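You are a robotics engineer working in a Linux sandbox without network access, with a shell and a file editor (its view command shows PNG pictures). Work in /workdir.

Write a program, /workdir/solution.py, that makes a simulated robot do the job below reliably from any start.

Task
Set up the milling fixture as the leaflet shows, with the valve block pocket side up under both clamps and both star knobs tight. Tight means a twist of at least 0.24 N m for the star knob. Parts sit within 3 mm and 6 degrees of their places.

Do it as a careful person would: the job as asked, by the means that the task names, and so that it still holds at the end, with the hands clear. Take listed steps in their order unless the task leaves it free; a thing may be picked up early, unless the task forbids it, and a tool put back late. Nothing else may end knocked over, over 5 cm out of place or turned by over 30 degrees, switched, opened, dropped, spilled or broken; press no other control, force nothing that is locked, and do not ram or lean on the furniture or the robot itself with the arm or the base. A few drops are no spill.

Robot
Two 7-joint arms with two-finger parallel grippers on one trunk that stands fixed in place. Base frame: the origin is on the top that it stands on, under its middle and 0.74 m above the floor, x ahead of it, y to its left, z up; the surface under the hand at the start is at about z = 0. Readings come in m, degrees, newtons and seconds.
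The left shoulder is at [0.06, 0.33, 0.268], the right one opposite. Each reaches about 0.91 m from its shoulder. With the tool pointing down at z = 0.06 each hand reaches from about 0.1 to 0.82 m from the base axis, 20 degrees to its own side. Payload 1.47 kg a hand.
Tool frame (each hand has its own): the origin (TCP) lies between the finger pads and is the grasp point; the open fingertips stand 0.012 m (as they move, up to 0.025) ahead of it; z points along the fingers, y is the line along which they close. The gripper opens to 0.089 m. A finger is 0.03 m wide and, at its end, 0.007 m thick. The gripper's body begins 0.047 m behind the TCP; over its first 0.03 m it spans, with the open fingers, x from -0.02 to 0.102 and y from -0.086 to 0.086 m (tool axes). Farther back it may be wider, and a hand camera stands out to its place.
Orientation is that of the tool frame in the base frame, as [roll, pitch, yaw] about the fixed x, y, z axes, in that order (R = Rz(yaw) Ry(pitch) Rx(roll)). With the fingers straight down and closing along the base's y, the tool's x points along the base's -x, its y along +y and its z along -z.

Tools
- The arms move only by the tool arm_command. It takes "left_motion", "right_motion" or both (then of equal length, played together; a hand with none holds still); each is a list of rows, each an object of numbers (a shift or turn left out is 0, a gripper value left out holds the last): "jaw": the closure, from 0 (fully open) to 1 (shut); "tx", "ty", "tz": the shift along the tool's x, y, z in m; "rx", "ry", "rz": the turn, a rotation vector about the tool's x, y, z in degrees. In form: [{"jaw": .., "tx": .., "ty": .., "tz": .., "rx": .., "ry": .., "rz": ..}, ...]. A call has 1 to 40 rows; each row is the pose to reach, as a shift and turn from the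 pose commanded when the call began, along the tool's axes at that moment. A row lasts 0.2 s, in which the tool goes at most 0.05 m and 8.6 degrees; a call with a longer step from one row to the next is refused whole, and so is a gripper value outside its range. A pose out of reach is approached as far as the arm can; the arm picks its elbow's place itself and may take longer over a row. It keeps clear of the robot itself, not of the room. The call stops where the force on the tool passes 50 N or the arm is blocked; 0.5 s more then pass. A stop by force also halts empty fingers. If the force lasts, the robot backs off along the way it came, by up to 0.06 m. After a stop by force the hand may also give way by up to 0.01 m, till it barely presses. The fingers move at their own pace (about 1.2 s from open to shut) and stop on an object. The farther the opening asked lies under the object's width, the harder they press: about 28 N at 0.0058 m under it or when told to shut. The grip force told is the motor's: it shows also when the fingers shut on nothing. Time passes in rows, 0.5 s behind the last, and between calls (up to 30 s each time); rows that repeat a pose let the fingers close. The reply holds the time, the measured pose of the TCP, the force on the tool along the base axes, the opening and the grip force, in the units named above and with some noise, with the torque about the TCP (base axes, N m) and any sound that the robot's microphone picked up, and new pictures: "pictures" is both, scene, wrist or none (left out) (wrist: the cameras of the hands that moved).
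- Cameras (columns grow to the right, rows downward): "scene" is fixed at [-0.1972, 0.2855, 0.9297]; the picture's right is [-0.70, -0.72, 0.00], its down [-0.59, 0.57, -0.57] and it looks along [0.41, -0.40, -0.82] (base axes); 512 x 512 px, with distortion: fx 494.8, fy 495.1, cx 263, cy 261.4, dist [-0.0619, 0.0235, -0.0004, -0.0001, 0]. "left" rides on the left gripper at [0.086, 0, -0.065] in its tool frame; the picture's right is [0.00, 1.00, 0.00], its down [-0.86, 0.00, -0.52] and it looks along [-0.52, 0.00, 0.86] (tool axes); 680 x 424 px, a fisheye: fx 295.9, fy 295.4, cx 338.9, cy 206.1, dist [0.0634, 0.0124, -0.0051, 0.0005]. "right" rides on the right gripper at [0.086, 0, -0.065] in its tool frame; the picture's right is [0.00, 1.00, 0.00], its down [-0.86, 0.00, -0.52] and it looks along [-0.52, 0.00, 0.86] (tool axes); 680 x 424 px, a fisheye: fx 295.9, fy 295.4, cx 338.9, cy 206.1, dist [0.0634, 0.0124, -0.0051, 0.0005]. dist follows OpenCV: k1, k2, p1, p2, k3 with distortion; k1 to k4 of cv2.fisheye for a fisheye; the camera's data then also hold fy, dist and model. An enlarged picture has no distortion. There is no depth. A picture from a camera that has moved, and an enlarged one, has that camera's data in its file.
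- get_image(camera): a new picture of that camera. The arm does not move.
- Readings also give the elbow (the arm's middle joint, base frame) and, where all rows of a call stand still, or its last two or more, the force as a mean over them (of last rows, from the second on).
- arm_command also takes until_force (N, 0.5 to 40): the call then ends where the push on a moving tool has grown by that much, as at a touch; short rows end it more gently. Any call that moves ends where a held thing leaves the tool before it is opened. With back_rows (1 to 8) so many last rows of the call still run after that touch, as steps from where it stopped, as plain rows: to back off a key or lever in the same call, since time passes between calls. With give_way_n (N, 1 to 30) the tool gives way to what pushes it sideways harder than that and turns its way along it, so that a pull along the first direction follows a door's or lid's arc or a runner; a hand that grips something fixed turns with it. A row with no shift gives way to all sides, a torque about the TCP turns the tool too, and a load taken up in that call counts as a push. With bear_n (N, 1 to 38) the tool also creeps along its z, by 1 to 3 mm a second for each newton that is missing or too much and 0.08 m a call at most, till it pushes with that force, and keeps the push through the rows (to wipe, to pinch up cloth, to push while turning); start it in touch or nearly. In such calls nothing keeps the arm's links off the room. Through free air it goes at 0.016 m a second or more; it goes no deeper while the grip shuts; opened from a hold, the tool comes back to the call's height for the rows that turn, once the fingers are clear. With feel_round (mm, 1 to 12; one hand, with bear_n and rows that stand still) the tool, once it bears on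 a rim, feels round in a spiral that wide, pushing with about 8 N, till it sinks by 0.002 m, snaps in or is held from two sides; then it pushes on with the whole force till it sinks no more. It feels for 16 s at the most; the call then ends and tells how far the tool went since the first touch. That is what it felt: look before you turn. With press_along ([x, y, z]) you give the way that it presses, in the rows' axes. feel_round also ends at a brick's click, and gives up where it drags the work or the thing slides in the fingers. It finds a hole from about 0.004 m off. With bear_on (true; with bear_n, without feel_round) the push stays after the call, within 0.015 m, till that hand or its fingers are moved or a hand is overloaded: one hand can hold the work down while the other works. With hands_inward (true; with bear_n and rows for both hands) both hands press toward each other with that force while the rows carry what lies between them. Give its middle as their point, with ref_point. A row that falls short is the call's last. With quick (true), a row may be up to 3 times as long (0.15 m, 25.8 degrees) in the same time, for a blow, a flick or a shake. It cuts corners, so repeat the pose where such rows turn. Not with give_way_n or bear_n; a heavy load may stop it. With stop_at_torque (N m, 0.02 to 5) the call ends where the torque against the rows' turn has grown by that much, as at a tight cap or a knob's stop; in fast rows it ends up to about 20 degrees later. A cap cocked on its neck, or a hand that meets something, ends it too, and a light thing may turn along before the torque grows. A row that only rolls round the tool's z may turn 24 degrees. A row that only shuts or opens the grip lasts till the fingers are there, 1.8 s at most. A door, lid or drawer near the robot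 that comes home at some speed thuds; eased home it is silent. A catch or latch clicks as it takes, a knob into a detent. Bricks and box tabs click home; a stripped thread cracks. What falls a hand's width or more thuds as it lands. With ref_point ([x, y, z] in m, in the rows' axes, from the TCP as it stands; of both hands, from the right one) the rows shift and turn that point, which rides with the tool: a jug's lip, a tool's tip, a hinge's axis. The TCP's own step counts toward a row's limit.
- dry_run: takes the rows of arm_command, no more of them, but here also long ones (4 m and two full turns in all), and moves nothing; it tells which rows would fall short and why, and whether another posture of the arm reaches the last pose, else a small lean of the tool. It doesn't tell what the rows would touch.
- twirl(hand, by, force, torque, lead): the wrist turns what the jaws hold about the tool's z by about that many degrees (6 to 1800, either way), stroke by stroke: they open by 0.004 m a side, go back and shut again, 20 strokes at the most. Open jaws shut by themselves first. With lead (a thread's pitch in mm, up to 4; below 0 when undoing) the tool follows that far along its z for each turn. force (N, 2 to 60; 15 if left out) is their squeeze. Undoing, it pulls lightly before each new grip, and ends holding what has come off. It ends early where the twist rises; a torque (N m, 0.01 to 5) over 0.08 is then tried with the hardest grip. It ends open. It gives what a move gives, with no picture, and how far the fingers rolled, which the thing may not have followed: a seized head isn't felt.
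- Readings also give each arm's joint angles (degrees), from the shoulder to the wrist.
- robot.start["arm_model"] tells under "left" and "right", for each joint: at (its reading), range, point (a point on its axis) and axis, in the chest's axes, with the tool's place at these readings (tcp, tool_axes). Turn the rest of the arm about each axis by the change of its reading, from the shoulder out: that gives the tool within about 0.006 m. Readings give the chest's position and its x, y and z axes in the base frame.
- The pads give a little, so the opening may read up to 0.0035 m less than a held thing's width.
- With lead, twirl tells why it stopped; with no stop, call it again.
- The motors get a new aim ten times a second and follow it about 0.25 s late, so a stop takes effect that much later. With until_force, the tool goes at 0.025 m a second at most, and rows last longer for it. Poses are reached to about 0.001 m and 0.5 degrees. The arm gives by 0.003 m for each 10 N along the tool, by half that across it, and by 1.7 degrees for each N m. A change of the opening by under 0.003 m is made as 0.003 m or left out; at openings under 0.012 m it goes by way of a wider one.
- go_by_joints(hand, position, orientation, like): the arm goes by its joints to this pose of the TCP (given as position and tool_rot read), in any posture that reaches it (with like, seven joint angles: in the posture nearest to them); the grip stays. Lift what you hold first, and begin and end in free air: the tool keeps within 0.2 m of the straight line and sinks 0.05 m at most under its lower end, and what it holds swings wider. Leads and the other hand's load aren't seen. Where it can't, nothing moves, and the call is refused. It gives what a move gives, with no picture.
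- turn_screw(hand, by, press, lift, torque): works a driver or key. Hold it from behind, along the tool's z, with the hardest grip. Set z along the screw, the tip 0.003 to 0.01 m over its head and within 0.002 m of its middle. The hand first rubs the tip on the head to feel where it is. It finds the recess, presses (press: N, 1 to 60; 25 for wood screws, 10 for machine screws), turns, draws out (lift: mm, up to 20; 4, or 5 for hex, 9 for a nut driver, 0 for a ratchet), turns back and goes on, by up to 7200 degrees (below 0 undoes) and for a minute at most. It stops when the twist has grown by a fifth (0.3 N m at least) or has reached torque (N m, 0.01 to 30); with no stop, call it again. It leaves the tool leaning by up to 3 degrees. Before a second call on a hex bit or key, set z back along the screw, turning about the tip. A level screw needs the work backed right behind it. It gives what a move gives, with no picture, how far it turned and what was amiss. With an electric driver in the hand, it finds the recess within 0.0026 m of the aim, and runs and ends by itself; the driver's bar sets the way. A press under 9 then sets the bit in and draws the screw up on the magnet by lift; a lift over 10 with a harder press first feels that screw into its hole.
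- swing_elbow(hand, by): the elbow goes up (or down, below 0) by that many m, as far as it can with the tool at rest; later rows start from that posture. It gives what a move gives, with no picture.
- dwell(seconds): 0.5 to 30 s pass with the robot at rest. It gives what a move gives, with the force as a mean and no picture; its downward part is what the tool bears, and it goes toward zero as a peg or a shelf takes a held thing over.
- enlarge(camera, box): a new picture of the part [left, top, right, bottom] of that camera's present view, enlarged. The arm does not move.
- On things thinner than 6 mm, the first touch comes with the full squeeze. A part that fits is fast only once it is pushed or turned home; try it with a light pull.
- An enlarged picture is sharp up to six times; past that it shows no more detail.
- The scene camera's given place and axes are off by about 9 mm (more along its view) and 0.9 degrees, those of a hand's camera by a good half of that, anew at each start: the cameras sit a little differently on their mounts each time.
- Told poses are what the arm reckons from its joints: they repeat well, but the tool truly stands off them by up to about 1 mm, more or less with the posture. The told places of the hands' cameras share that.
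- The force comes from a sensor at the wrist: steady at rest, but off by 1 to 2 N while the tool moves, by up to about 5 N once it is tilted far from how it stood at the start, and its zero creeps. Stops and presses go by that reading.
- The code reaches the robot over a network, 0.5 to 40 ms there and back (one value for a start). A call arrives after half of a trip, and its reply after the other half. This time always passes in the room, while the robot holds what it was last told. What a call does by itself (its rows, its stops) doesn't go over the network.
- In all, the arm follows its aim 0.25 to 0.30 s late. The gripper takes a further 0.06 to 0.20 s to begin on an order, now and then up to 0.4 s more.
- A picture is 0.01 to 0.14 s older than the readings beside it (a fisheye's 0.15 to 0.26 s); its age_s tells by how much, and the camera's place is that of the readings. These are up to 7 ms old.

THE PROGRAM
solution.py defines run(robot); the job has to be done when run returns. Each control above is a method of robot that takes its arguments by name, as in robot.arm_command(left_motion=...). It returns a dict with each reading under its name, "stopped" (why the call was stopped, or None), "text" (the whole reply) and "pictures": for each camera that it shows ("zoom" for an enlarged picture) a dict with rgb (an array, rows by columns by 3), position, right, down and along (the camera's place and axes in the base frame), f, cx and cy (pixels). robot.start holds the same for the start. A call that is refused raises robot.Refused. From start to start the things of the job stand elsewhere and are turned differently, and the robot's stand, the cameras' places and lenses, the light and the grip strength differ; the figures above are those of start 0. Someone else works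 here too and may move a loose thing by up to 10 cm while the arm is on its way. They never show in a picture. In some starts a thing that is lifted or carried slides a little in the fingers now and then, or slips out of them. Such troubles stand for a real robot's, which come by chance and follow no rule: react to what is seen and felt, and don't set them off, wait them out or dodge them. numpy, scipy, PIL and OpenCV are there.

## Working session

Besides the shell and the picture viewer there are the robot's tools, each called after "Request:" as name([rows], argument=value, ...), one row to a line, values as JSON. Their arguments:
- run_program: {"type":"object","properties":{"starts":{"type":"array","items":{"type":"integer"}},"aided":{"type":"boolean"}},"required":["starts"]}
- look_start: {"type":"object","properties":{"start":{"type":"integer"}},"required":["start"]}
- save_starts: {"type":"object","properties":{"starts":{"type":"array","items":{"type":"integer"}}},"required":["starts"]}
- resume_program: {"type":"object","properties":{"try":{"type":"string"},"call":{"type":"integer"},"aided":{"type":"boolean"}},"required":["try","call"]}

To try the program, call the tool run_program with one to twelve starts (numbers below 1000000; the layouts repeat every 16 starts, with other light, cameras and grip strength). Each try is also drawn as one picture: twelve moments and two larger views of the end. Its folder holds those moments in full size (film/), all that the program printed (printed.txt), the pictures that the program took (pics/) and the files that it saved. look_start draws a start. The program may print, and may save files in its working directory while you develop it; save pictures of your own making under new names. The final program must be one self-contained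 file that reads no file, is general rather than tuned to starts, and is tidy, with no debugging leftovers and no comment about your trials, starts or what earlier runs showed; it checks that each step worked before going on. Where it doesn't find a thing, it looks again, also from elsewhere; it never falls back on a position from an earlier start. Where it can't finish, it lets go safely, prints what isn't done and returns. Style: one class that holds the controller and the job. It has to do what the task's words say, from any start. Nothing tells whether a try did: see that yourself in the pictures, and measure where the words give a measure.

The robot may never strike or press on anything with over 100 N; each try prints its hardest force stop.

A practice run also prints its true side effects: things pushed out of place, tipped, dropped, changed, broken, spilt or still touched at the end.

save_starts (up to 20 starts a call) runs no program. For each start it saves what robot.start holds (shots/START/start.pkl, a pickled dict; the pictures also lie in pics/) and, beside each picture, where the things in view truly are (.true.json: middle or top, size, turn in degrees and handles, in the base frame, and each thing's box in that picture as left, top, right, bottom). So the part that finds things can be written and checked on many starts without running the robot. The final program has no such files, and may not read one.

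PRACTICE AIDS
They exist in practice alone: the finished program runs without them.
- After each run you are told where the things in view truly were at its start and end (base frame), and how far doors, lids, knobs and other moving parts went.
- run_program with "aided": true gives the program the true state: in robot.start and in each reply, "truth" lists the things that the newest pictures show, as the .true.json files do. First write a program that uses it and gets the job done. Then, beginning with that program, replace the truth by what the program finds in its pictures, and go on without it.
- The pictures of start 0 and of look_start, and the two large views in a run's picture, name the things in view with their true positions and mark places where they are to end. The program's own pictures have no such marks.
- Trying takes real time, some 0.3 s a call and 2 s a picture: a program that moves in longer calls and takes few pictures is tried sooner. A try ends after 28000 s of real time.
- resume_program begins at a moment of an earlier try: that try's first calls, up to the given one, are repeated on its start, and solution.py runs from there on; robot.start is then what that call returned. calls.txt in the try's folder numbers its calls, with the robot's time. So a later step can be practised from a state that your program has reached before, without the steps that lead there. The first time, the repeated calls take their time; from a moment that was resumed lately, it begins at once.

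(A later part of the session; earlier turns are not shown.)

```bash
cd /workdir && cat src/35_edges.py src/42_parts.py
```

```text
    # ---------------------------------------------------------------------------------- edge fitting

    @staticmethod
    def colours(view):
        """The picture as log brightness and two log colour ratios."""
        if "colours" not in view.cache:
            red, green, blue = cv2.split(np.log(view.lens["rgb"].astype(np.float32) + 16))
            view.cache["colours"] = cv2.merge([(red + green + blue) / 3, red - blue, 2 * green - red - blue])
        return view.cache["colours"]

    def edge_map(self, view, level):
        """Edge strength, and edge direction as a doubled-angle vector, at a pyramid level."""
        if level not in view.cache:
            image = self.colours(view) * np.float32([1, 0.7, 0.4])
            for _ in range(level):
                image = cv2.pyrDown(image)
            image = cv2.GaussianBlur(image, (0, 0), 1.1 if level == 0 else 0.7)
            gx, gy = (cv2.Sobel(image, cv2.CV_32F, k, 1 - k, scale=1 / 8) for k in (1, 0))
            xx, xy, yy = (gx * gx).sum(2), (gx * gy).sum(2), (gy * gy).sum(2)
            floor = max(2.5 * np.sqrt(np.percentile((xx + yy)[::3, ::3], 40)), 0.008 * 1.4 ** level)
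            soft = cv2.morphologyEx(xx + yy, cv2.MORPH_OPEN, cv2.getStructuringElement(cv2.MORPH_ELLIPSE, (9, 9)))
            floor = floor ** 2 + 3 * np.minimum(soft, 4 * floor ** 2)
            view.cache[level] = Record(strength=np.sqrt((xx + yy) / floor),
                                       direction=cv2.merge([xx - yy, 2 * xy]) / (xx + yy + floor)[..., None],
                                       tensor=cv2.merge([xx, xy, yy]) / floor[..., None])
        return view.cache[level]

    @staticmethod
    def sample(image, pixels):
        """Bilinear values of an image at pixels (n x m x 2); zero outside it."""
        pixels = np.clip(pixels, -9, 9999).astype(np.float32)
        return np.concatenate([cv2.remap(image, pixels[k:k + 30000], None, cv2.INTER_LINEAR)
                               for k in range(0, len(pixels), 30000)])

    def paint(self, view, mask, frame, clouds, value=1):
        """Fills the outlines of convex point clouds, given in a frame, into a mask of the picture."""
        to_camera = inverse(self.camera(view)) @ frame
        for cloud in clouds:
            points = apply(to_camera, cloud)
            points = points[points[:, 2] > 0.004]
            if len(points) > 2:
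                outline = cv2.convexHull(np.clip(self.pixels(view.lens, points), -2e4, 2e4).astype(np.int32))
                cv2.fillConvexPoly(mask, outline, value)
        return mask

    def blank(self, view):
        return np.zeros(view.lens["rgb"].shape[:2], np.uint8)

    def unobstructed(self, view):
        """Where the picture shows the room rather than the hand or what it holds."""
        if "open" not in view.cache:
            mask = self.paint(view, self.blank(view), view.tool, [box_points(b, 10) for b in finger_boxes(view.gap) + [HAND_BOXES[0]]])
            if view.held:
                self.paint(view, mask, view.tool @ view.held.in_hand, view.held.part.shape.corners)
            for hand, angles in view.joints.items():
                joints = self.chain(hand, angles[None])[1][0]
                self.paint(view, mask, np.eye(4), [(joints[pair, None] + LINK_BALL).reshape(-1, 3)
                                                   for pair in ([1, 2], [2, 3], [3, 4])])
            rows, columns = np.indices(mask.shape)
            rim = norm(self.pixels(view.lens, np.array([np.tan(LENS_FIELD), 0, 1])) - (view.lens["cx"], view.lens["cy"]))
            mask[np.hypot(columns - view.lens["cx"], rows - view.lens["cy"]) > rim] = 1
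            spread = view.lens["f"] * (0.02 if view.hand in self.calibrated else 0.07)
            view.cache["open"] = (cv2.distanceTransform(1 - mask, cv2.DIST_L2, 3) > spread).astype(np.float32)
        return view.cache["open"]

    def outline(self, view, thing, frame, others=(), limit=400):
        """The edge points of a thing that a view should show, in the thing's frame, with their weights."""
        model = thing.shape
        eye = apply(inverse(frame), self.camera(view)[:3, 3])
        sight = unit(eye - model.points)
        one, other = (model.one * sight).sum(1), (model.other * sight).sum(1)
        rim = (one > 0) != (other > 0)
        chosen = np.flatnonzero(rim | (model.sharp & (one > 0.1) & (other > 0.1)))
        weights = (model.length * np.where(rim, 1, 0.5) * norm(np.cross(model.tangents, sight)))[chosen]
        if len(chosen) > limit:
            marks = np.cumsum(weights)
            chosen = chosen[np.searchsorted(marks, (np.arange(limit) + 0.5) * marks[-1] / limit)]
            weights = np.full(limit, marks[-1] / limit)
        rays = model.points[chosen, None] + sight[chosen, None] * RAY_STEPS[:, None]
        seen = distance(model.solids, rays).min(1) > -0.8 * MM
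        chosen, weights, rays = chosen[seen], weights[seen], rays[seen]
        across = unit(np.cross(model.tangents[chosen], unit(eye - model.middle)))
        weights = weights / (0.4 + 2 * (across @ across.T) ** 16 @ weights / (weights.sum() + 1e-9))
        seen = np.ones(len(chosen), bool)
        for blocker in others:
            if blocker is not thing and norm(middle(blocker) - frame[:3, 3]) < blocker.shape.reach + 2 * model.reach + 0.05:
                seen &= distance(blocker.shape.solids, apply(inverse(blocker.pose) @ frame, rays)).min(1) > -0.5 * MM
        return Record(points=model.points[chosen[seen]], tangents=model.tangents[chosen[seen]], weights=weights[seen],
                      whole=weights.sum())

    def drawn(self, view, outline, frames):
        """Pixels of an outline at several poses, with the edge normals there."""
        frames = inverse(self.camera(view)) @ np.asarray(frames)
        turn = frames[:, :3, :3].transpose(0, 2, 1)
        points = outline.points @ turn + frames[:, None, :3, 3]
        pixels = self.pixels(view.lens, points)
        along = unit(self.pixels(view.lens, points + 0.3 * MM * outline.tangents @ turn) - pixels)
        return pixels, along[..., ::-1] * (1, -1)

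    def agreement(self, view, pixels, normals, level):
        """How well the picture's edges lie along model edges, point by point, from -1 to 1."""
        found = self.sample(self.edge_map(view, level).direction, pixels / 2 ** level)
        x, y = normals[..., 0], normals[..., 1]
        return found[..., 0] * (x * x - y * y) + found[..., 1] * 2 * x * y

    def openness(self, view, thing, pixels):
        if view.held and thing is view.held.part:
            return self.sample(np.ones_like(self.unobstructed(view)), pixels)
        return self.sample(self.unobstructed(view), pixels)

    def scale(self, view, point):
        """Pixels per metre at a point."""
        return view.lens["f"] / norm(self.camera(view)[:3, 3] - point)

    def match(self, view, thing, frame, others=()):
        """The mean edge agreement of a thing at a pose, the share of it in view, and its length in view (mm)."""
        outline = self.outline(view, thing, frame, others)
        if len(outline.points) < 5:
            return Record(score=0.0, share=0.0, length=0.0)
        pixels, normals = self.drawn(view, outline, [frame])
        weights = outline.weights * self.openness(view, thing, pixels)[0]
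        level = int(self.scale(view, frame[:3, 3]) > 5000)
        shifts = np.array([-1, 0, 1])[:, None, None] * 2 ** level
        score = self.agreement(view, pixels + shifts * normals, normals, level).max(0)
        return Record(score=score @ weights / (weights.sum() + 1e-9), share=weights.sum() / outline.whole,
                      length=weights.sum())

    def sweep(self, view, thing, frames, axes, span, others=(), step=None):
        """Slides each pose along two axes (base frame) over a span; gives the best place and score of each."""
        scale = self.scale(view, frames[0][:3, 3])
        step = step or max(span / 14, 1.2 / scale)
        level = int(np.clip(np.log2(step * scale / 1.1), 0, 4))
        ticks = np.arange(-int(span / step), int(span / step) + 1) * step
        grid = np.stack(np.meshgrid(ticks, ticks), -1).reshape(-1, 2)
        found = []
        for frame in frames:
            outline = self.outline(view, thing, frame, others, 110)
            if len(outline.points) < 5:
                continue
            pixels, normals = self.drawn(view, outline, [frame] + [shifted(frame, axis * MM) for axis in axes])
            spots = pixels[0] + np.tensordot(grid / MM, pixels[1:] - pixels[0], 1)
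            weights = outline.weights * self.openness(view, thing, spots)
            scores = (self.agreement(view, spots, normals[0], level) * weights).sum(1)
            scores /= np.maximum(weights.sum(1), max(0.7 * outline.weights.sum(), 0.4 * outline.whole))
            found.append((scores.max(), shifted(frame, grid[scores.argmax()] @ np.asarray(axes))))
        return sorted(found, key=lambda entry: -entry[0])

    def edge_hits(self, view, thing, frame, others, reach):
        """For the visible edge points of a thing, the nearest clear edge of the picture within `reach` pixels."""
        outline = self.outline(view, thing, frame, others, 1500 if thing.kind == "plate" else 400)
        if len(outline.points) == 0:
            return Record(points=np.zeros((0, 3)), normals=np.zeros((0, 2)), pixels=np.zeros((0, 2)), weights=np.zeros(0))
        pixels, normals = (values[0] for values in self.drawn(view, outline, [frame]))
        level = int(np.clip(np.log2(reach / 3), 0, 3))
        ticks = np.linspace(-reach, reach, 25)
        tensor = self.sample(self.edge_map(view, level).tensor, (pixels[:, None] + ticks[:, None] * normals[:, None]) / 2 ** level)
        x, y = normals[:, :1], normals[:, 1:]
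        across = np.sqrt(np.maximum(tensor[..., 0] * x * x + 2 * tensor[..., 1] * x * y + tensor[..., 2] * y * y, 0))
        clean = across ** 2 / (tensor[..., 0] + tensor[..., 2] + 1)
        peak = (across[:, 1:-1] >= across[:, :-2]) & (across[:, 1:-1] > across[:, 2:])
        merit = peak * (clean ** 2 * across ** 0.3 * np.exp(-(ticks / reach) ** 2))[:, 1:-1]
        row, best = np.arange(len(pixels)), merit.argmax(1) + 1
        before, at, after = (across[row, best + k] for k in (-1, 0, 1))
        offset = ticks[best] + (ticks[1] - ticks[0]) * np.clip(0.5 * (before - after) / (before - 2 * at + after - 1e-9), -1, 1)
        weights = outline.weights / outline.weights.mean() * peak[row, best - 1] * clean[row, best] ** 2
        return Record(points=outline.points, normals=normals, pixels=pixels + offset[:, None] * normals,
                      weights=weights * self.openness(view, thing, pixels[None])[0])

    def settle(self, views, thing, poses, spread, others=(), reach=2 * MM):
        """Fits parameters, held near zero by their spreads, so that a thing's edges meet those of the pictures.

        `poses(values)` gives the thing's pose as each of the views should show it.
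        """
        spread = np.array(spread, float)
        values = np.zeros(len(spread))
        for stage in (1, 0.6, 0.35, 0.2, 0.0, 0.0):
            frames = poses(values)
            reaches = [max(stage * reach * self.scale(view, frame[:3, 3]), 2.0) for view, frame in zip(views, frames)]
            hits = [self.edge_hits(view, thing, frame, others, r) for view, frame, r in zip(views, frames, reaches)]
            weights = np.concatenate([hit.weights for hit in hits])

            def misses(trial):
                return np.concatenate([((self.project(view, apply(frame, hit.points)) - hit.pixels) * hit.normals).sum(1) / (0.3 * r)
                                       for view, frame, hit, r in zip(views, poses(trial), hits, reaches)])

            miss = misses(values)
            slope = np.stack([(misses(values + 0.01 * step) - miss) / 0.01 for step in np.diag(spread)], 1)
            change = np.zeros(len(spread))
            for _ in range(6):
                trust = EDGE_TRUST * weights / (1 + (miss + slope @ change) ** 2) ** 2
                change = -np.linalg.solve(slope.T * trust @ slope + np.eye(len(spread)), slope.T * trust @ miss + values / spread)
            values = values + change * spread
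        return values

    def refine(self, views, thing, frame, spread, others=(), reach=2 * MM):
        """The pose that fits best; the spreads are for shifts along and turns about the base axes."""
        spread = np.maximum(np.array(spread, float), 1e-4) * np.r_[[MM] * 3, [np.radians(1)] * 3]
        pivot = pose(apply(frame, thing.shape.middle))

        def moved(values):
            return pivot @ twist(values) @ inverse(pivot) @ frame

        return moved(self.settle(views, thing, lambda values: [moved(values)] * len(views), spread, others, reach))

    # ---------------------------------------------------------------------------------- loose parts

    def bench_mask(self, view):
        """Where a picture shows the bench, the plate or the holder."""
        if "bench" not in view.cache:
            mask = self.blank(view)
            for thing in self.body + [self.leaflet]:
                self.paint(view, mask, thing.pose, thing.shape.corners)
            x, y, _ = self.on_level(view, np.dstack(np.indices(mask.shape)[::-1]), 0.02).transpose(2, 0, 1)
            mask[(x < 0) | (x > self.wall - 0.03) | (np.abs(y - self.plate.pose[1, 3]) > BENCH_HALF_WIDTH)] = 1
            view.cache["bench"] = (cv2.dilate(mask, np.ones((11, 11), np.uint8)) == 0) & (self.unobstructed(view) > 0)
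        return view.cache["bench"]

    def silhouette(self, view, thing, margin=0.0, clouds=None):
        """The pixels that a thing covers, grown or shrunk by a margin in m."""
        mask = self.paint(view, self.blank(view), thing.pose, thing.shape.corners if clouds is None else clouds)
        margin *= self.scale(view, middle(thing))
        if margin < 0:
            return cv2.distanceTransform(mask, cv2.DIST_L2, 3) > -margin
        return cv2.distanceTransform(1 - mask, cv2.DIST_L2, 3) <= margin

    def foreground(self, view):
        """The pixels whose colour marks a part: red, yellow, or greyer than the bench or the holder."""
        if "foreground" in view.cache:
            return view.cache["foreground"]
        colours = cv2.GaussianBlur(self.colours(view), (0, 0), 2)
        seen = self.bench_mask(view)
        bare = seen & ~self.silhouette(view, self.plate, 3 * MM) & ~self.silhouette(view, self.holder, 3 * MM)
        if bare.mean() > 0.1:
            self.bench_colours[view.hand] = np.median(colours[bare], 0)
        usual = self.bench_colours.get(view.hand, np.median(colours, (0, 1)))
        plain = (bare & (norm((colours - usual)[..., 1:]) < 0.15))[..., None]
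        local = cv2.resize(np.dstack([(colours - usual) * plain, plain]).astype(np.float32), (64, 64), interpolation=cv2.INTER_AREA)
        local = cv2.resize(cv2.GaussianBlur(local, (0, 0), 5), plain.shape[1::-1])
        light, warm, green = (colours - usual - local[..., :3] / (local[..., 3:] + 0.01)).transpose(2, 0, 1)
        grey = bare & (warm < -0.065)
        top = seen & self.silhouette(view, self.holder, -3 * MM, self.holder.shape.corners[:1])
        if top.any():
            grey |= top & (warm > np.median(warm[top]) + 0.3) & (light > np.median(light[top]) - 0.1)
        marks = [apply(pose(mark[:3]), ring(mark[3] + 3 * MM, 0)) for mark in PLATE_MARKS]
        top = seen & self.silhouette(view, self.plate, -4 * MM, [self.plate.shape.corners[0] * (1, 1, 0) + UP * PLATE_TOP * MM])
        top &= ~self.silhouette(view, self.plate, 2.5 * MM, self.plate.shape.corners[1:] + marks)
        grey |= top & (cv2.dilate(self.edge_map(view, 0).strength, np.ones((5, 5), np.uint8)) > 3)
        red, yellow = seen & (warm > 0.25) & (green < -0.35), seen & (green > 0.17)
        view.cache["foreground"] = Record(red=red, yellow=yellow, grey=grey & ~red & ~yellow, light=light)
        return view.cache["foreground"]

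    def placings(self, view, part, pixel):
        """Groups of poses in which a part seen at a pixel may rest: on the bench, the plate or the holder."""
        heights = [0.0]
        for thing, top in ((self.plate, PLATE_TOP * MM), (self.holder, HOLDER_TOP * MM)):
            place = apply(inverse(thing.pose), self.on_level(view, pixel, top + 0.01))
            outside = np.max(np.abs(place[:2]) - thing.shape.hull[:, :2].max(0))
            heights = heights * int(outside > -0.03) + [top] * int(outside < 0.01)
        for tilt in RESTS[part.kind]:
            period = 180 if "pin" in part.kind and tilt else 360 if tilt % 180 else PERIODS.get(part.kind, 1)
            for height in heights:
                level = apply(resting(part.kind, (0, 0, height), 0, tilt), part.shape.hull)[:, 2].max()
                place = np.r_[self.on_level(view, pixel, level)[:2], height]
                yield [resting(part.kind, place, yaw, tilt) for yaw in range(0, period, 12)]

    def pinpoint(self, views, thing, frame, others, span=5 * MM):
        """A part's pose on its support, from a rough one."""
        pivot = pose(apply(frame, thing.shape.middle))
        turns = np.arange(-9, 10, 3) if thing.kind in PERIODS or abs(frame[2, 2]) < 0.9 else (0,)
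        frames = [pivot @ pose(yaw=turn) @ inverse(pivot) @ frame for turn in turns]
        step = max(span / 12, 1.3 / self.scale(views[0], pivot[:3, 3]))
        found = self.sweep(views[0], thing, frames, np.eye(3)[:2], span, others, step)
        return self.refine(views, thing, found[0][1], (2, 2, 0.2, 0, 0, 3 * (len(turns) > 1)), others, 1.5 * MM) if found else frame

    def stands(self, part, others):
        """Whether a part has something under its middle, and reaches into nothing."""
        lowest = apply(part.pose, part.shape.hull)[:, 2].min()
        return abs(lowest - self.support(middle(part))) < 3 * MM and max(overlap(part, other) for other in others) < 3.5 * MM

    def identify(self, view, blob, others, second=None):
        """The part that best accounts for a blob, if need be with a second view of it; None if none does."""
        guesses, spot = [], blob.pixel[::-1]
        for kind in blob.kinds:
            part = self.thing(kind, None)
            for frames in self.placings(view, part, blob.pixel):
                found = self.sweep(view, part, frames, np.eye(3)[:2], max(0.014, 0.8 * part.shape.reach), others)
                guesses += [(score, self.thing(kind, frame)) for score, frame in found[:2 if len(frames) > 9 else 1]]
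            for x, y in {"washer": HOLDER_PEGS, "thin pin": HOLDER_HOLES}.get(kind, ()):
                height = PEG_TOP if kind == "washer" else HOLDER_FLOOR
                guesses.append((1.0, self.thing(kind, self.holder.pose @ pose(np.array([x, y, height]) * MM))))
        guesses = [guess for guess in guesses if guess[0] > 0.2 and self.silhouette(view, guess[1], 5 * MM)[spot]]
        guesses = [guess for guess in guesses if not any(kind == guess[1].kind and norm(place - middle(guess[1])) < 0.008
                                                         for kind, place in self.phantoms)]
        parts = []
        for score, part in sorted(guesses, key=lambda guess: -guess[0])[:12]:
            part.stowed = score == 1.0
            part.pose = self.pinpoint([view], part, part.pose, others)
            part.match = self.match(view, part, part.pose, others)
            if part.match.share < 0.35 or not part.stowed and not self.stands(part, others):
                continue
            part.cover = self.silhouette(view, part, 1.5 * MM)[blob.mask].mean()
            part.merit = part.match.score + 0.4 * part.cover + 0.04 * np.log(part.match.length + 1) + 0.05 * part.stowed
            if second:
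                backing = self.match(second, part, self.pinpoint([second], part, part.pose, others, 3 * MM), others)
                part.merit += 0.7 * min(1, 2 * backing.share) * (backing.score - 0.5)
            parts.append(part)
            log('      guess', part.kind, round(part.pose[2, 2], 1), middle(part), part.match, part.cover, part.merit)  #dbg
        return max(parts, key=lambda part: part.merit, default=None)

    def blobs(self, view):
        """The marked patches of a view that no known part accounts for, one by one, with the kinds they may be."""
        marked = self.foreground(view)
        rest = marked.red | marked.yellow | marked.grey
        inner = cv2.distanceTransform(np.pad(self.unobstructed(view), 1).astype(np.uint8), cv2.DIST_L2, 3)[1:-1, 1:-1]
        scale = self.scale(view, self.on_level(view, np.array(rest.shape[::-1]) / 2, 0.02)) * MM
        explained = []
        for _ in range(16):
            for part in self.parts:
                if not any(part is other for other in explained) and not (self.held and part is self.held.part):
                    rest &= ~self.silhouette(view, part, 4 * MM)
                    explained.append(part)
            _, peak, _, pixel = cv2.minMaxLoc(cv2.GaussianBlur(rest.astype(np.float32), (0, 0), 3 * scale) * rest)
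            if peak < 0.25:
                return
            colour = next(mask for mask in (marked.red, marked.yellow, marked.grey) if mask[pixel[::-1]])
            labels = cv2.connectedComponents((rest & colour).astype(np.uint8))[1]
            mask = labels == labels[pixel[::-1]]
            depth = cv2.distanceTransform(mask.astype(np.uint8), cv2.DIST_L2, 3)
            core = np.argwhere(depth > 0.8 * depth.max())[:, ::-1]
            pixel = tuple(map(int, core[norm(core - core.mean(0)).argmin()]))
            area, dark = mask.sum() / scale ** 2, np.median(marked.light[mask]) < -0.15
            kinds = (["knob"] if colour is marked.red else ["button"] if colour is marked.yellow else
                     ["thick pin", "thin pin", "post", "ball", "washer"] * int(area < 2500)
                     + ["clamp"] * int(area > 400 and dark) + ["block"] * int(area > 900))
            count = len(self.parts)
            yield Record(view=view, pixel=pixel, mask=mask, kinds=kinds, area=area, whole=inner[mask].min() > 3,
                         place=self.on_level(view, pixel, 0.025))
            if len(self.parts) == count or not self.silhouette(view, self.parts[-1], 4 * MM)[pixel[::-1]]:
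                rest &= ~mask
```

```bash
cd /workdir && cat src/45_survey.py src/40_furniture.py
```

```text
    # --------------------------------------------------------------------------------------- survey

    def look_from(self, viewpoints, points=None):
        """A picture from the first of the viewpoints that a hand gets to, or None."""
        for viewpoint in viewpoints[:4]:
            if self.travel(viewpoint.hand, viewpoint.tool):
                return self.photograph(viewpoint.hand, points)
        return None

    @staticmethod
    def unlike(viewpoints, yaws):
        """Viewpoints in an order that puts those last which look from about the given sides."""
        return sorted(viewpoints, key=lambda v: v.cost + sum(1.8 * np.exp(-(wrap(yaw_and_lean(v.tool)[0] - yaw) / 65) ** 2)
                                                             for yaw in yaws))

    def overview(self, y, hands=HANDS):
        return self.look_from(self.viewpoints(np.array([0.31, y, 0]), 0.55, 0, hands, lowest=0.36))

    def calibrate_on_plate(self, hand):
        """Looks at the plate from different sides and distances until the hand's camera is calibrated."""
        views, yaws = [], []
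        for k, (along, span, slant) in enumerate(CALIBRATION_VIEWS):
            target = apply(self.plate.pose, (along, 0, PLATE_TOP * MM))
            viewpoints = self.unlike(self.viewpoints(target, span, slant, [hand], lowest=0.15), yaws)
            view = self.look_from(viewpoints, apply(self.plate.pose, self.plate.shape.hull))
            if view:
                views.append(view)
                yaws.append(yaw_and_lean(view.tool)[0])
            if k >= 4 and self.calibrate(hand, views):
                return

    def find_holder(self, views):
        """Finds the holder in the given overviews, or else in new ones."""
        middle_y = self.plate.pose[1, 3]
        for view in [*views, -0.3, 0.3, 0.0, -0.45, 0.45]:
            if isinstance(view, float):
                view = self.overview(np.clip(middle_y + view, -0.6, 0.6))
            frame = view and self.spot_holder(view)
            if frame is not None:
                self.holder = self.thing("holder", pose(frame[:3, 3] * (1, 1, 0), heading(frame[:3, 0])))
                return
        raise Unfinished("the parts holder was not found")

    def survey(self):
        """Finds the plate, the leaflet and the holder, and calibrates both cameras."""
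        for hand in HANDS:
            self.move(hand, shifted(self.tool(hand), UP * max(0.0, 0.33 - self.tool(hand)[2, 3])))
        views = []
        for hand in HANDS * 2:
            side = np.sign(self.bases[hand][1])
            for y in (0.1, -0.15, 0.35) if self.plate is None else ():
                views.append(self.overview(side * y, [hand]))
                frame = views[-1] and self.spot_plate(views[-1])
                if frame is not None:
                    self.plate = self.thing("plate", frame)
                    break
            if self.plate and hand not in self.calibrated:
                behind = self.plate.pose[:3, 3] * (1, 1, 0) + (0.16, 0, 0)
                self.leaflet = self.thing("leaflet", pose(behind, 0, -LEAFLET_SLOPE))
                views.append(self.overview(self.plate.pose[1, 3] + 0.1 * side, [hand]))
                self.calibrate_on_plate(hand)
        if len(self.calibrated) < 2:
            raise Unfinished("the base plate was not found")
        self.wall = self.plate.pose[0, 3] + WALL_BEHIND_PLATE
        views = [Record(**{**vars(view), "cache": {}}) for view in views if view]
        score, frame = self.spot_leaflet(views)
        for y in (0.0, -0.2, 0.2):
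            if score < 0.7:
                views += filter(None, [self.overview(self.plate.pose[1, 3] + y)])
                score, frame = self.spot_leaflet(views)
        self.leaflet.pose = frame
        self.find_holder(views[::-1])
        log('survey', self.plates, 'leaflet', score, frame[:3, 3], 'holder', self.holder.pose[:3, 3])  #dbg

    def study(self, view, second=None):
        """Takes note of the parts that a view shows; `second` is an earlier view of the place looked at."""
        if self.match(view, self.holder, self.holder.pose).share > 0.55:
            frame = self.refine([view], self.holder, self.holder.pose, (3, 3, 0, 0, 0, 1), self.parts, 4 * MM)
            if self.match(view, self.holder, frame, self.parts).score > 0.55:
                self.holder.pose = frame
        marked = self.foreground(view)
        for part in self.loose():
            mask = self.silhouette(view, part, 1.5 * MM)
            if (self.match(view, part, part.pose, self.things()).share > 0.9 and self.bench_mask(view)[mask].all()
                    and (marked.red | marked.yellow | marked.grey)[mask].mean() < 0.01):
                log('  gone', part.kind, middle(part))  #dbg
                self.forget(part)
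        for blob in self.blobs(view):
            aimed = second is not None and norm(blob.place - second.place) < 0.04
            part = None
            if blob.whole or aimed:
                part = self.identify(view, blob, [self.plate, self.holder] + self.parts, second.view if aimed else None)
            if part and aimed:
                sure = part.match.score > 0.45 and part.merit > 0.85
            else:
                sure = part and part.match.score > 0.75 and (part.stowed or part.kind in ("knob", "button", "clamp", "block"))
            log('  blob', blob.place, round(blob.area), blob.whole, aimed, part and (part.kind, round(part.pose[2, 2], 1), middle(part), part.match.score, part.merit), sure)  #dbg
            if sure:
                self.parts.append(part)
                if self.surplus(part.kind) > 0:
                    self.forget(min(self.loose(part.kind), key=lambda other: other.merit))
            else:
                self.doubt(blob, aimed)
        for other in [view] + [doubt.view for doubt in self.doubts]:
            other.cache = {key: other.cache[key] for key in ("open", "bench") if key in other.cache}

    def doubt(self, blob, looked):
        """Keeps a blob that is not understood for a closer look."""
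        same = next((doubt for doubt in self.doubts if norm(doubt.place - blob.place) < 0.03), None)
        if same is None:
            blob.looks = []
            self.doubts.append(blob)
        elif blob.whole and (looked or not same.whole):
            vars(same).update(vars(blob))

    def inspect(self, doubt):
        """A close, slanting look at a doubtful blob, from a side not tried yet."""
        target = doubt.place * (1, 1, 0) + UP * 0.015
        viewpoints = self.unlike(self.viewpoints(target, 0.27, 24), doubt.looks)
        view = self.look_from(viewpoints, target + ring(0.06 + 0.04 * (doubt.area > 900 or not doubt.whole), 0))
        doubt.looks.append(yaw_and_lean(view.tool)[0] if view else 0.0)
        if view:
            self.study(view, Record(**vars(doubt)))

    def loose(self, kind=None):
        return [part for part in self.parts if not part.seated and kind in (None, part.kind)
                and not (self.held and part is self.held.part)]

    def forget(self, part):
        self.parts = [other for other in self.parts if other is not part]

    def surplus(self, kind):
        return sum(part.kind == kind for part in self.parts) - sum(seat[0] == kind for seat in SEATS)

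    def missing(self):
        return {kind for kind in RESTS if self.surplus(kind) < 0}

    def search(self, focus, spread, pictures=34):
        """Looks over the bench, first round a focus, until no part is missing."""
        grid = np.array([(x, self.plate.pose[1, 3] + y, 0.02) for x in np.arange(0.02, self.wall - 0.06, 0.02)
                         for y in np.arange(0.03 - BENCH_HALF_WIDTH, BENCH_HALF_WIDTH - 0.02, 0.02)])
        grid = grid[np.min([distance(thing.shape.solids, apply(inverse(thing.pose), grid))
                            for thing in self.body + [self.leaflet]], 0) > 0.01]
        prior = 0.02 + np.exp(-norm((grid - focus)[:, :2] / spread) ** 2 / 2)
        nearby = (norm(grid[::3, None] - grid) < 0.15) * prior
        unseen, here = np.ones(len(grid)), focus
        self.doubts = []
        for _ in range(pictures):
            if not self.missing():
                return
            pending = [doubt for doubt in self.doubts if len(doubt.looks) < (1 if unseen @ prior > 0.05 * prior.sum() else 3)
                       and all(distance(part.shape.solids, apply(inverse(part.pose), doubt.place)) > 0.012 for part in self.parts)]
            close = [doubt for doubt in pending if doubt.whole or unseen[norm(grid - doubt.place).argmin()] < 0.3
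                     or unseen @ prior < 0.15 * prior.sum()]
            if close:
                doubt = min(close, key=lambda doubt: norm(doubt.place - here) + len(doubt.looks))
                log('inspect', doubt.place)  #dbg
                self.inspect(doubt)
                continue
            here = grid[::3][np.argmax(nearby @ unseen * np.exp(-norm(grid[::3] - here)))] * (1, 1, 0)
            log('tile', here, unseen @ prior / prior.sum(), self.missing())  #dbg
            view = self.look_from(self.viewpoints(here, 0.44, lowest=0.2), here + ring(0.175, 0))
            unseen[norm(grid - here) < 0.12] *= 0.5
            if view:
                self.study(view)
                inner = cv2.erode(np.pad(self.unobstructed(view), 1), np.ones((61, 61), np.uint8))[1:-1, 1:-1]
                unseen *= 1 - 0.97 * self.sample(inner * self.bench_mask(view), self.project(view, grid)[None])[0]

    # ---------------------------------------------------------------------- plate, holder and leaflet

    def plan_view(self, view, height, step=1.5 * MM):
        """The bench as seen on a level plane: its colours, where they are valid, and the pixels' places."""
        x, y = np.meshgrid(np.arange(0.0, 0.62, step), np.arange(-0.85, 0.85, step))
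        places = np.stack([x, y, np.full_like(x, height)], -1)
        pixels = self.project(view, places)
        return self.sample(self.colours(view), pixels), self.sample(self.unobstructed(view), pixels) > 0.99, places

    def spot_plate(self, view):
        """The plate's pose from the pattern of its dark holes and screws, or None."""
        colours, valid, places = self.plan_view(view, PLATE_TOP * MM)
        light = cv2.GaussianBlur(colours[..., 0], (0, 0), 1.5)
        dark = cv2.morphologyEx(light, cv2.MORPH_BLACKHAT, np.ones((13, 13), np.uint8))
        dark = cv2.GaussianBlur(dark, (0, 0), 1.5) * cv2.erode(valid.astype(np.uint8), np.ones((9, 9), np.uint8))
        peaks = (dark == cv2.dilate(dark, np.ones((11, 11), np.uint8))) & (dark > 0.2) & (places[..., 0] < 0.45)
        spots = (places[peaks][:, :2] @ (1, 1j))[np.argsort(-dark[peaks])[:120]]
        pattern = PLATE_MARKS[:, :2] @ (1, 1j)
        best = (6.5, None)
        for a, b in zip(*np.nonzero(np.triu(np.abs(pattern[:, None] - pattern)) > 0.11)):
            ratio = (spots - spots[:, None]) / (pattern[b] - pattern[a])
            first, second = np.nonzero(np.abs(np.abs(ratio) - 1) < 0.05)
            if len(first):
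                laid = spots[first, None] + ratio[first, second, None] * (pattern - pattern[a])
                scores = (1 - (np.abs(laid[..., None] - spots).min(2) / 0.006) ** 2).clip(0).sum(1)
                if scores.max() > best[0]:
                    k = scores.argmax()
                    origin = spots[first[k]] - ratio[first[k], second[k]] * pattern[a]
                    best = (scores[k], pose((origin.real, origin.imag, 0), np.degrees(np.angle(ratio[first[k], second[k]]))))
        return best[1]

    def dark_disc(self, view, place, radius):
        """The pixel at the middle of a level dark disc near a place, or None if it isn't seen whole."""
        step = 0.2 * MM
        ticks = np.arange(-75, 76) * step
        pixels = self.project(view, place + np.stack([*np.meshgrid(ticks, ticks), np.zeros((151, 151))], -1))
        valid = self.sample(self.unobstructed(view), pixels) > 0.99
        if not valid[50:100, 50:100].all():
            return None
        light = np.exp(cv2.GaussianBlur(self.sample(self.colours(view), pixels)[..., 0], (0, 0), 1.0))
        dark = (light < (np.percentile(light[50:100, 50:100], 10) + np.median(light[valid])) / 2) | ~valid
        labels = cv2.connectedComponents(dark.astype(np.uint8))[1]
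        label = np.bincount(labels[50:100, 50:100].ravel(), minlength=2)[1:].argmax() + 1
        rims = cv2.findContours((labels == label).astype(np.uint8), cv2.RETR_EXTERNAL, cv2.CHAIN_APPROX_NONE)[0]
        if not rims or len(rims[0]) < 40:
            return None
        centre = cv2.fitEllipse(rims[0])[0]
        radii = norm(rims[0][:, 0] - centre) * step
        if abs(radii.mean() - radius) > 0.9 * MM or radii.std() > 0.3 * MM:
            return None
        return self.project(view, place + np.r_[(np.array(centre) - 75) * step, 0])

    def spot_holder(self, view):
        """The holder's pose from its blue top, or None unless all of it is in view."""
        colours, valid, places = self.plan_view(view, HOLDER_TOP * MM)
        blue = (colours[..., 1] < np.median(colours[valid][:, 1]) - 0.65) & valid
        count, labels, stats, _ = cv2.connectedComponentsWithStats(blue.astype(np.uint8))
        if count < 2:
            return None
        top = places[labels == 1 + stats[1:, cv2.CC_STAT_AREA].argmax()]
        (x, y), sides, yaw = cv2.minAreaRect(top[:, :2].astype(np.float32) * 1000)
        if norm(np.sort(sides) - (170, 210)) > 22:
            return None
        holder = self.thing("holder", None)
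        starts = [pose((x * MM, y * MM, 0), yaw + 90 * (sides[1] > sides[0]) + half) for half in (0, 180)]
        frames = [self.refine([view], holder, self.sweep(view, holder, [start], np.eye(3)[:2], 0.014)[0][1],
                              (8, 8, 4, 0, 0, 3), reach=5 * MM) for start in starts]
        return max(frames, key=lambda frame: self.match(view, holder, frame).score)

    def spot_leaflet(self, views):
        """The pose of the leaflet's sheet, which leans back behind the plate, and how well it matches."""
        leaflet = self.thing("leaflet", None)
        behind = self.plate.pose[:3, 3] * (1, 1, 0)
        frames = np.array([pose(behind + (x, y, 0), yaw, -LEAFLET_SLOPE) for x in np.arange(0.10, 0.33, 0.008)
                           for y in np.arange(-0.24, 0.24, 0.008) for yaw in np.arange(-16, 17, 2.0)])
        scores = np.zeros(len(frames))
        for view in views:
            outline = self.outline(view, leaflet, frames[len(frames) // 2], limit=60)
            pixels, normals = self.drawn(view, outline, frames)
            scores += (self.agreement(view, pixels, normals, 1) * self.openness(view, leaflet, pixels)).mean(1)
        found = []
        for k in np.argsort(-scores)[:6]:
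            frame = self.refine(views, leaflet, frames[k], (10, 10, 3, 0, 1, 3), reach=0.008)
            matches = [self.match(view, leaflet, frame) for view in views]
            found.append((sum(m.score * m.share for m in matches) / max(sum(m.share for m in matches), 0.8), frame))
        return max(found, key=lambda entry: entry[0])

    def calibrate(self, hand, views):
        """Finds how a hand's camera truly sits, and with it the plate, from views of the plate's holes."""
        seen = []
        for view in views:
            frame = self.spot_plate(view)
            if frame is not None:
                discs = [(mark[:3], self.dark_disc(view, apply(frame, mark[:3]), mark[3])) for mark in PLATE_MARKS]
                discs = [disc for disc in discs if disc[1] is not None]
                if len(discs) >= 5:
                    seen.append((view, *map(np.array, zip(*discs))))
        if len(seen) < 3:
            return False
        flat = pose(self.plate.pose[:3, 3] * (1, 1, 0), heading(self.plate.pose[:3, 0]))
        spread = np.r_[[6 * MM] * 3, [0.012] * 3, 0.02, 0.02, 0.5 * MM, 0.002, 0.002, 0.05,
                       np.tile([0.3 * MM] * 3 + [0.0006] * 3, len(seen))]

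        def misses(values):
            errors = values[12:].reshape(-1, 6)
            return np.concatenate([(self.pixels(view.lens, apply(inverse(view.told @ twist(error) @ twist(values[:6]))
                                                                 @ flat @ twist(values[6:12]), marks)) - pixels).ravel() / 0.4
                                   for (view, marks, pixels), error in zip(seen, errors)] + [values / spread])

        fit = least_squares(misses, np.zeros(len(spread)), x_scale=spread)
        fit = least_squares(misses, fit.x, x_scale=spread, loss="soft_l1", f_scale=2)
        if np.median(np.abs(fit.fun)) > 1.5:
            return False
        self.mount_errors[hand] = twist(fit.x[:6])
        self.plates[hand] = self.plate.pose = flat @ twist(fit.x[6:12])
        self.calibrated.add(hand)
        return True
```

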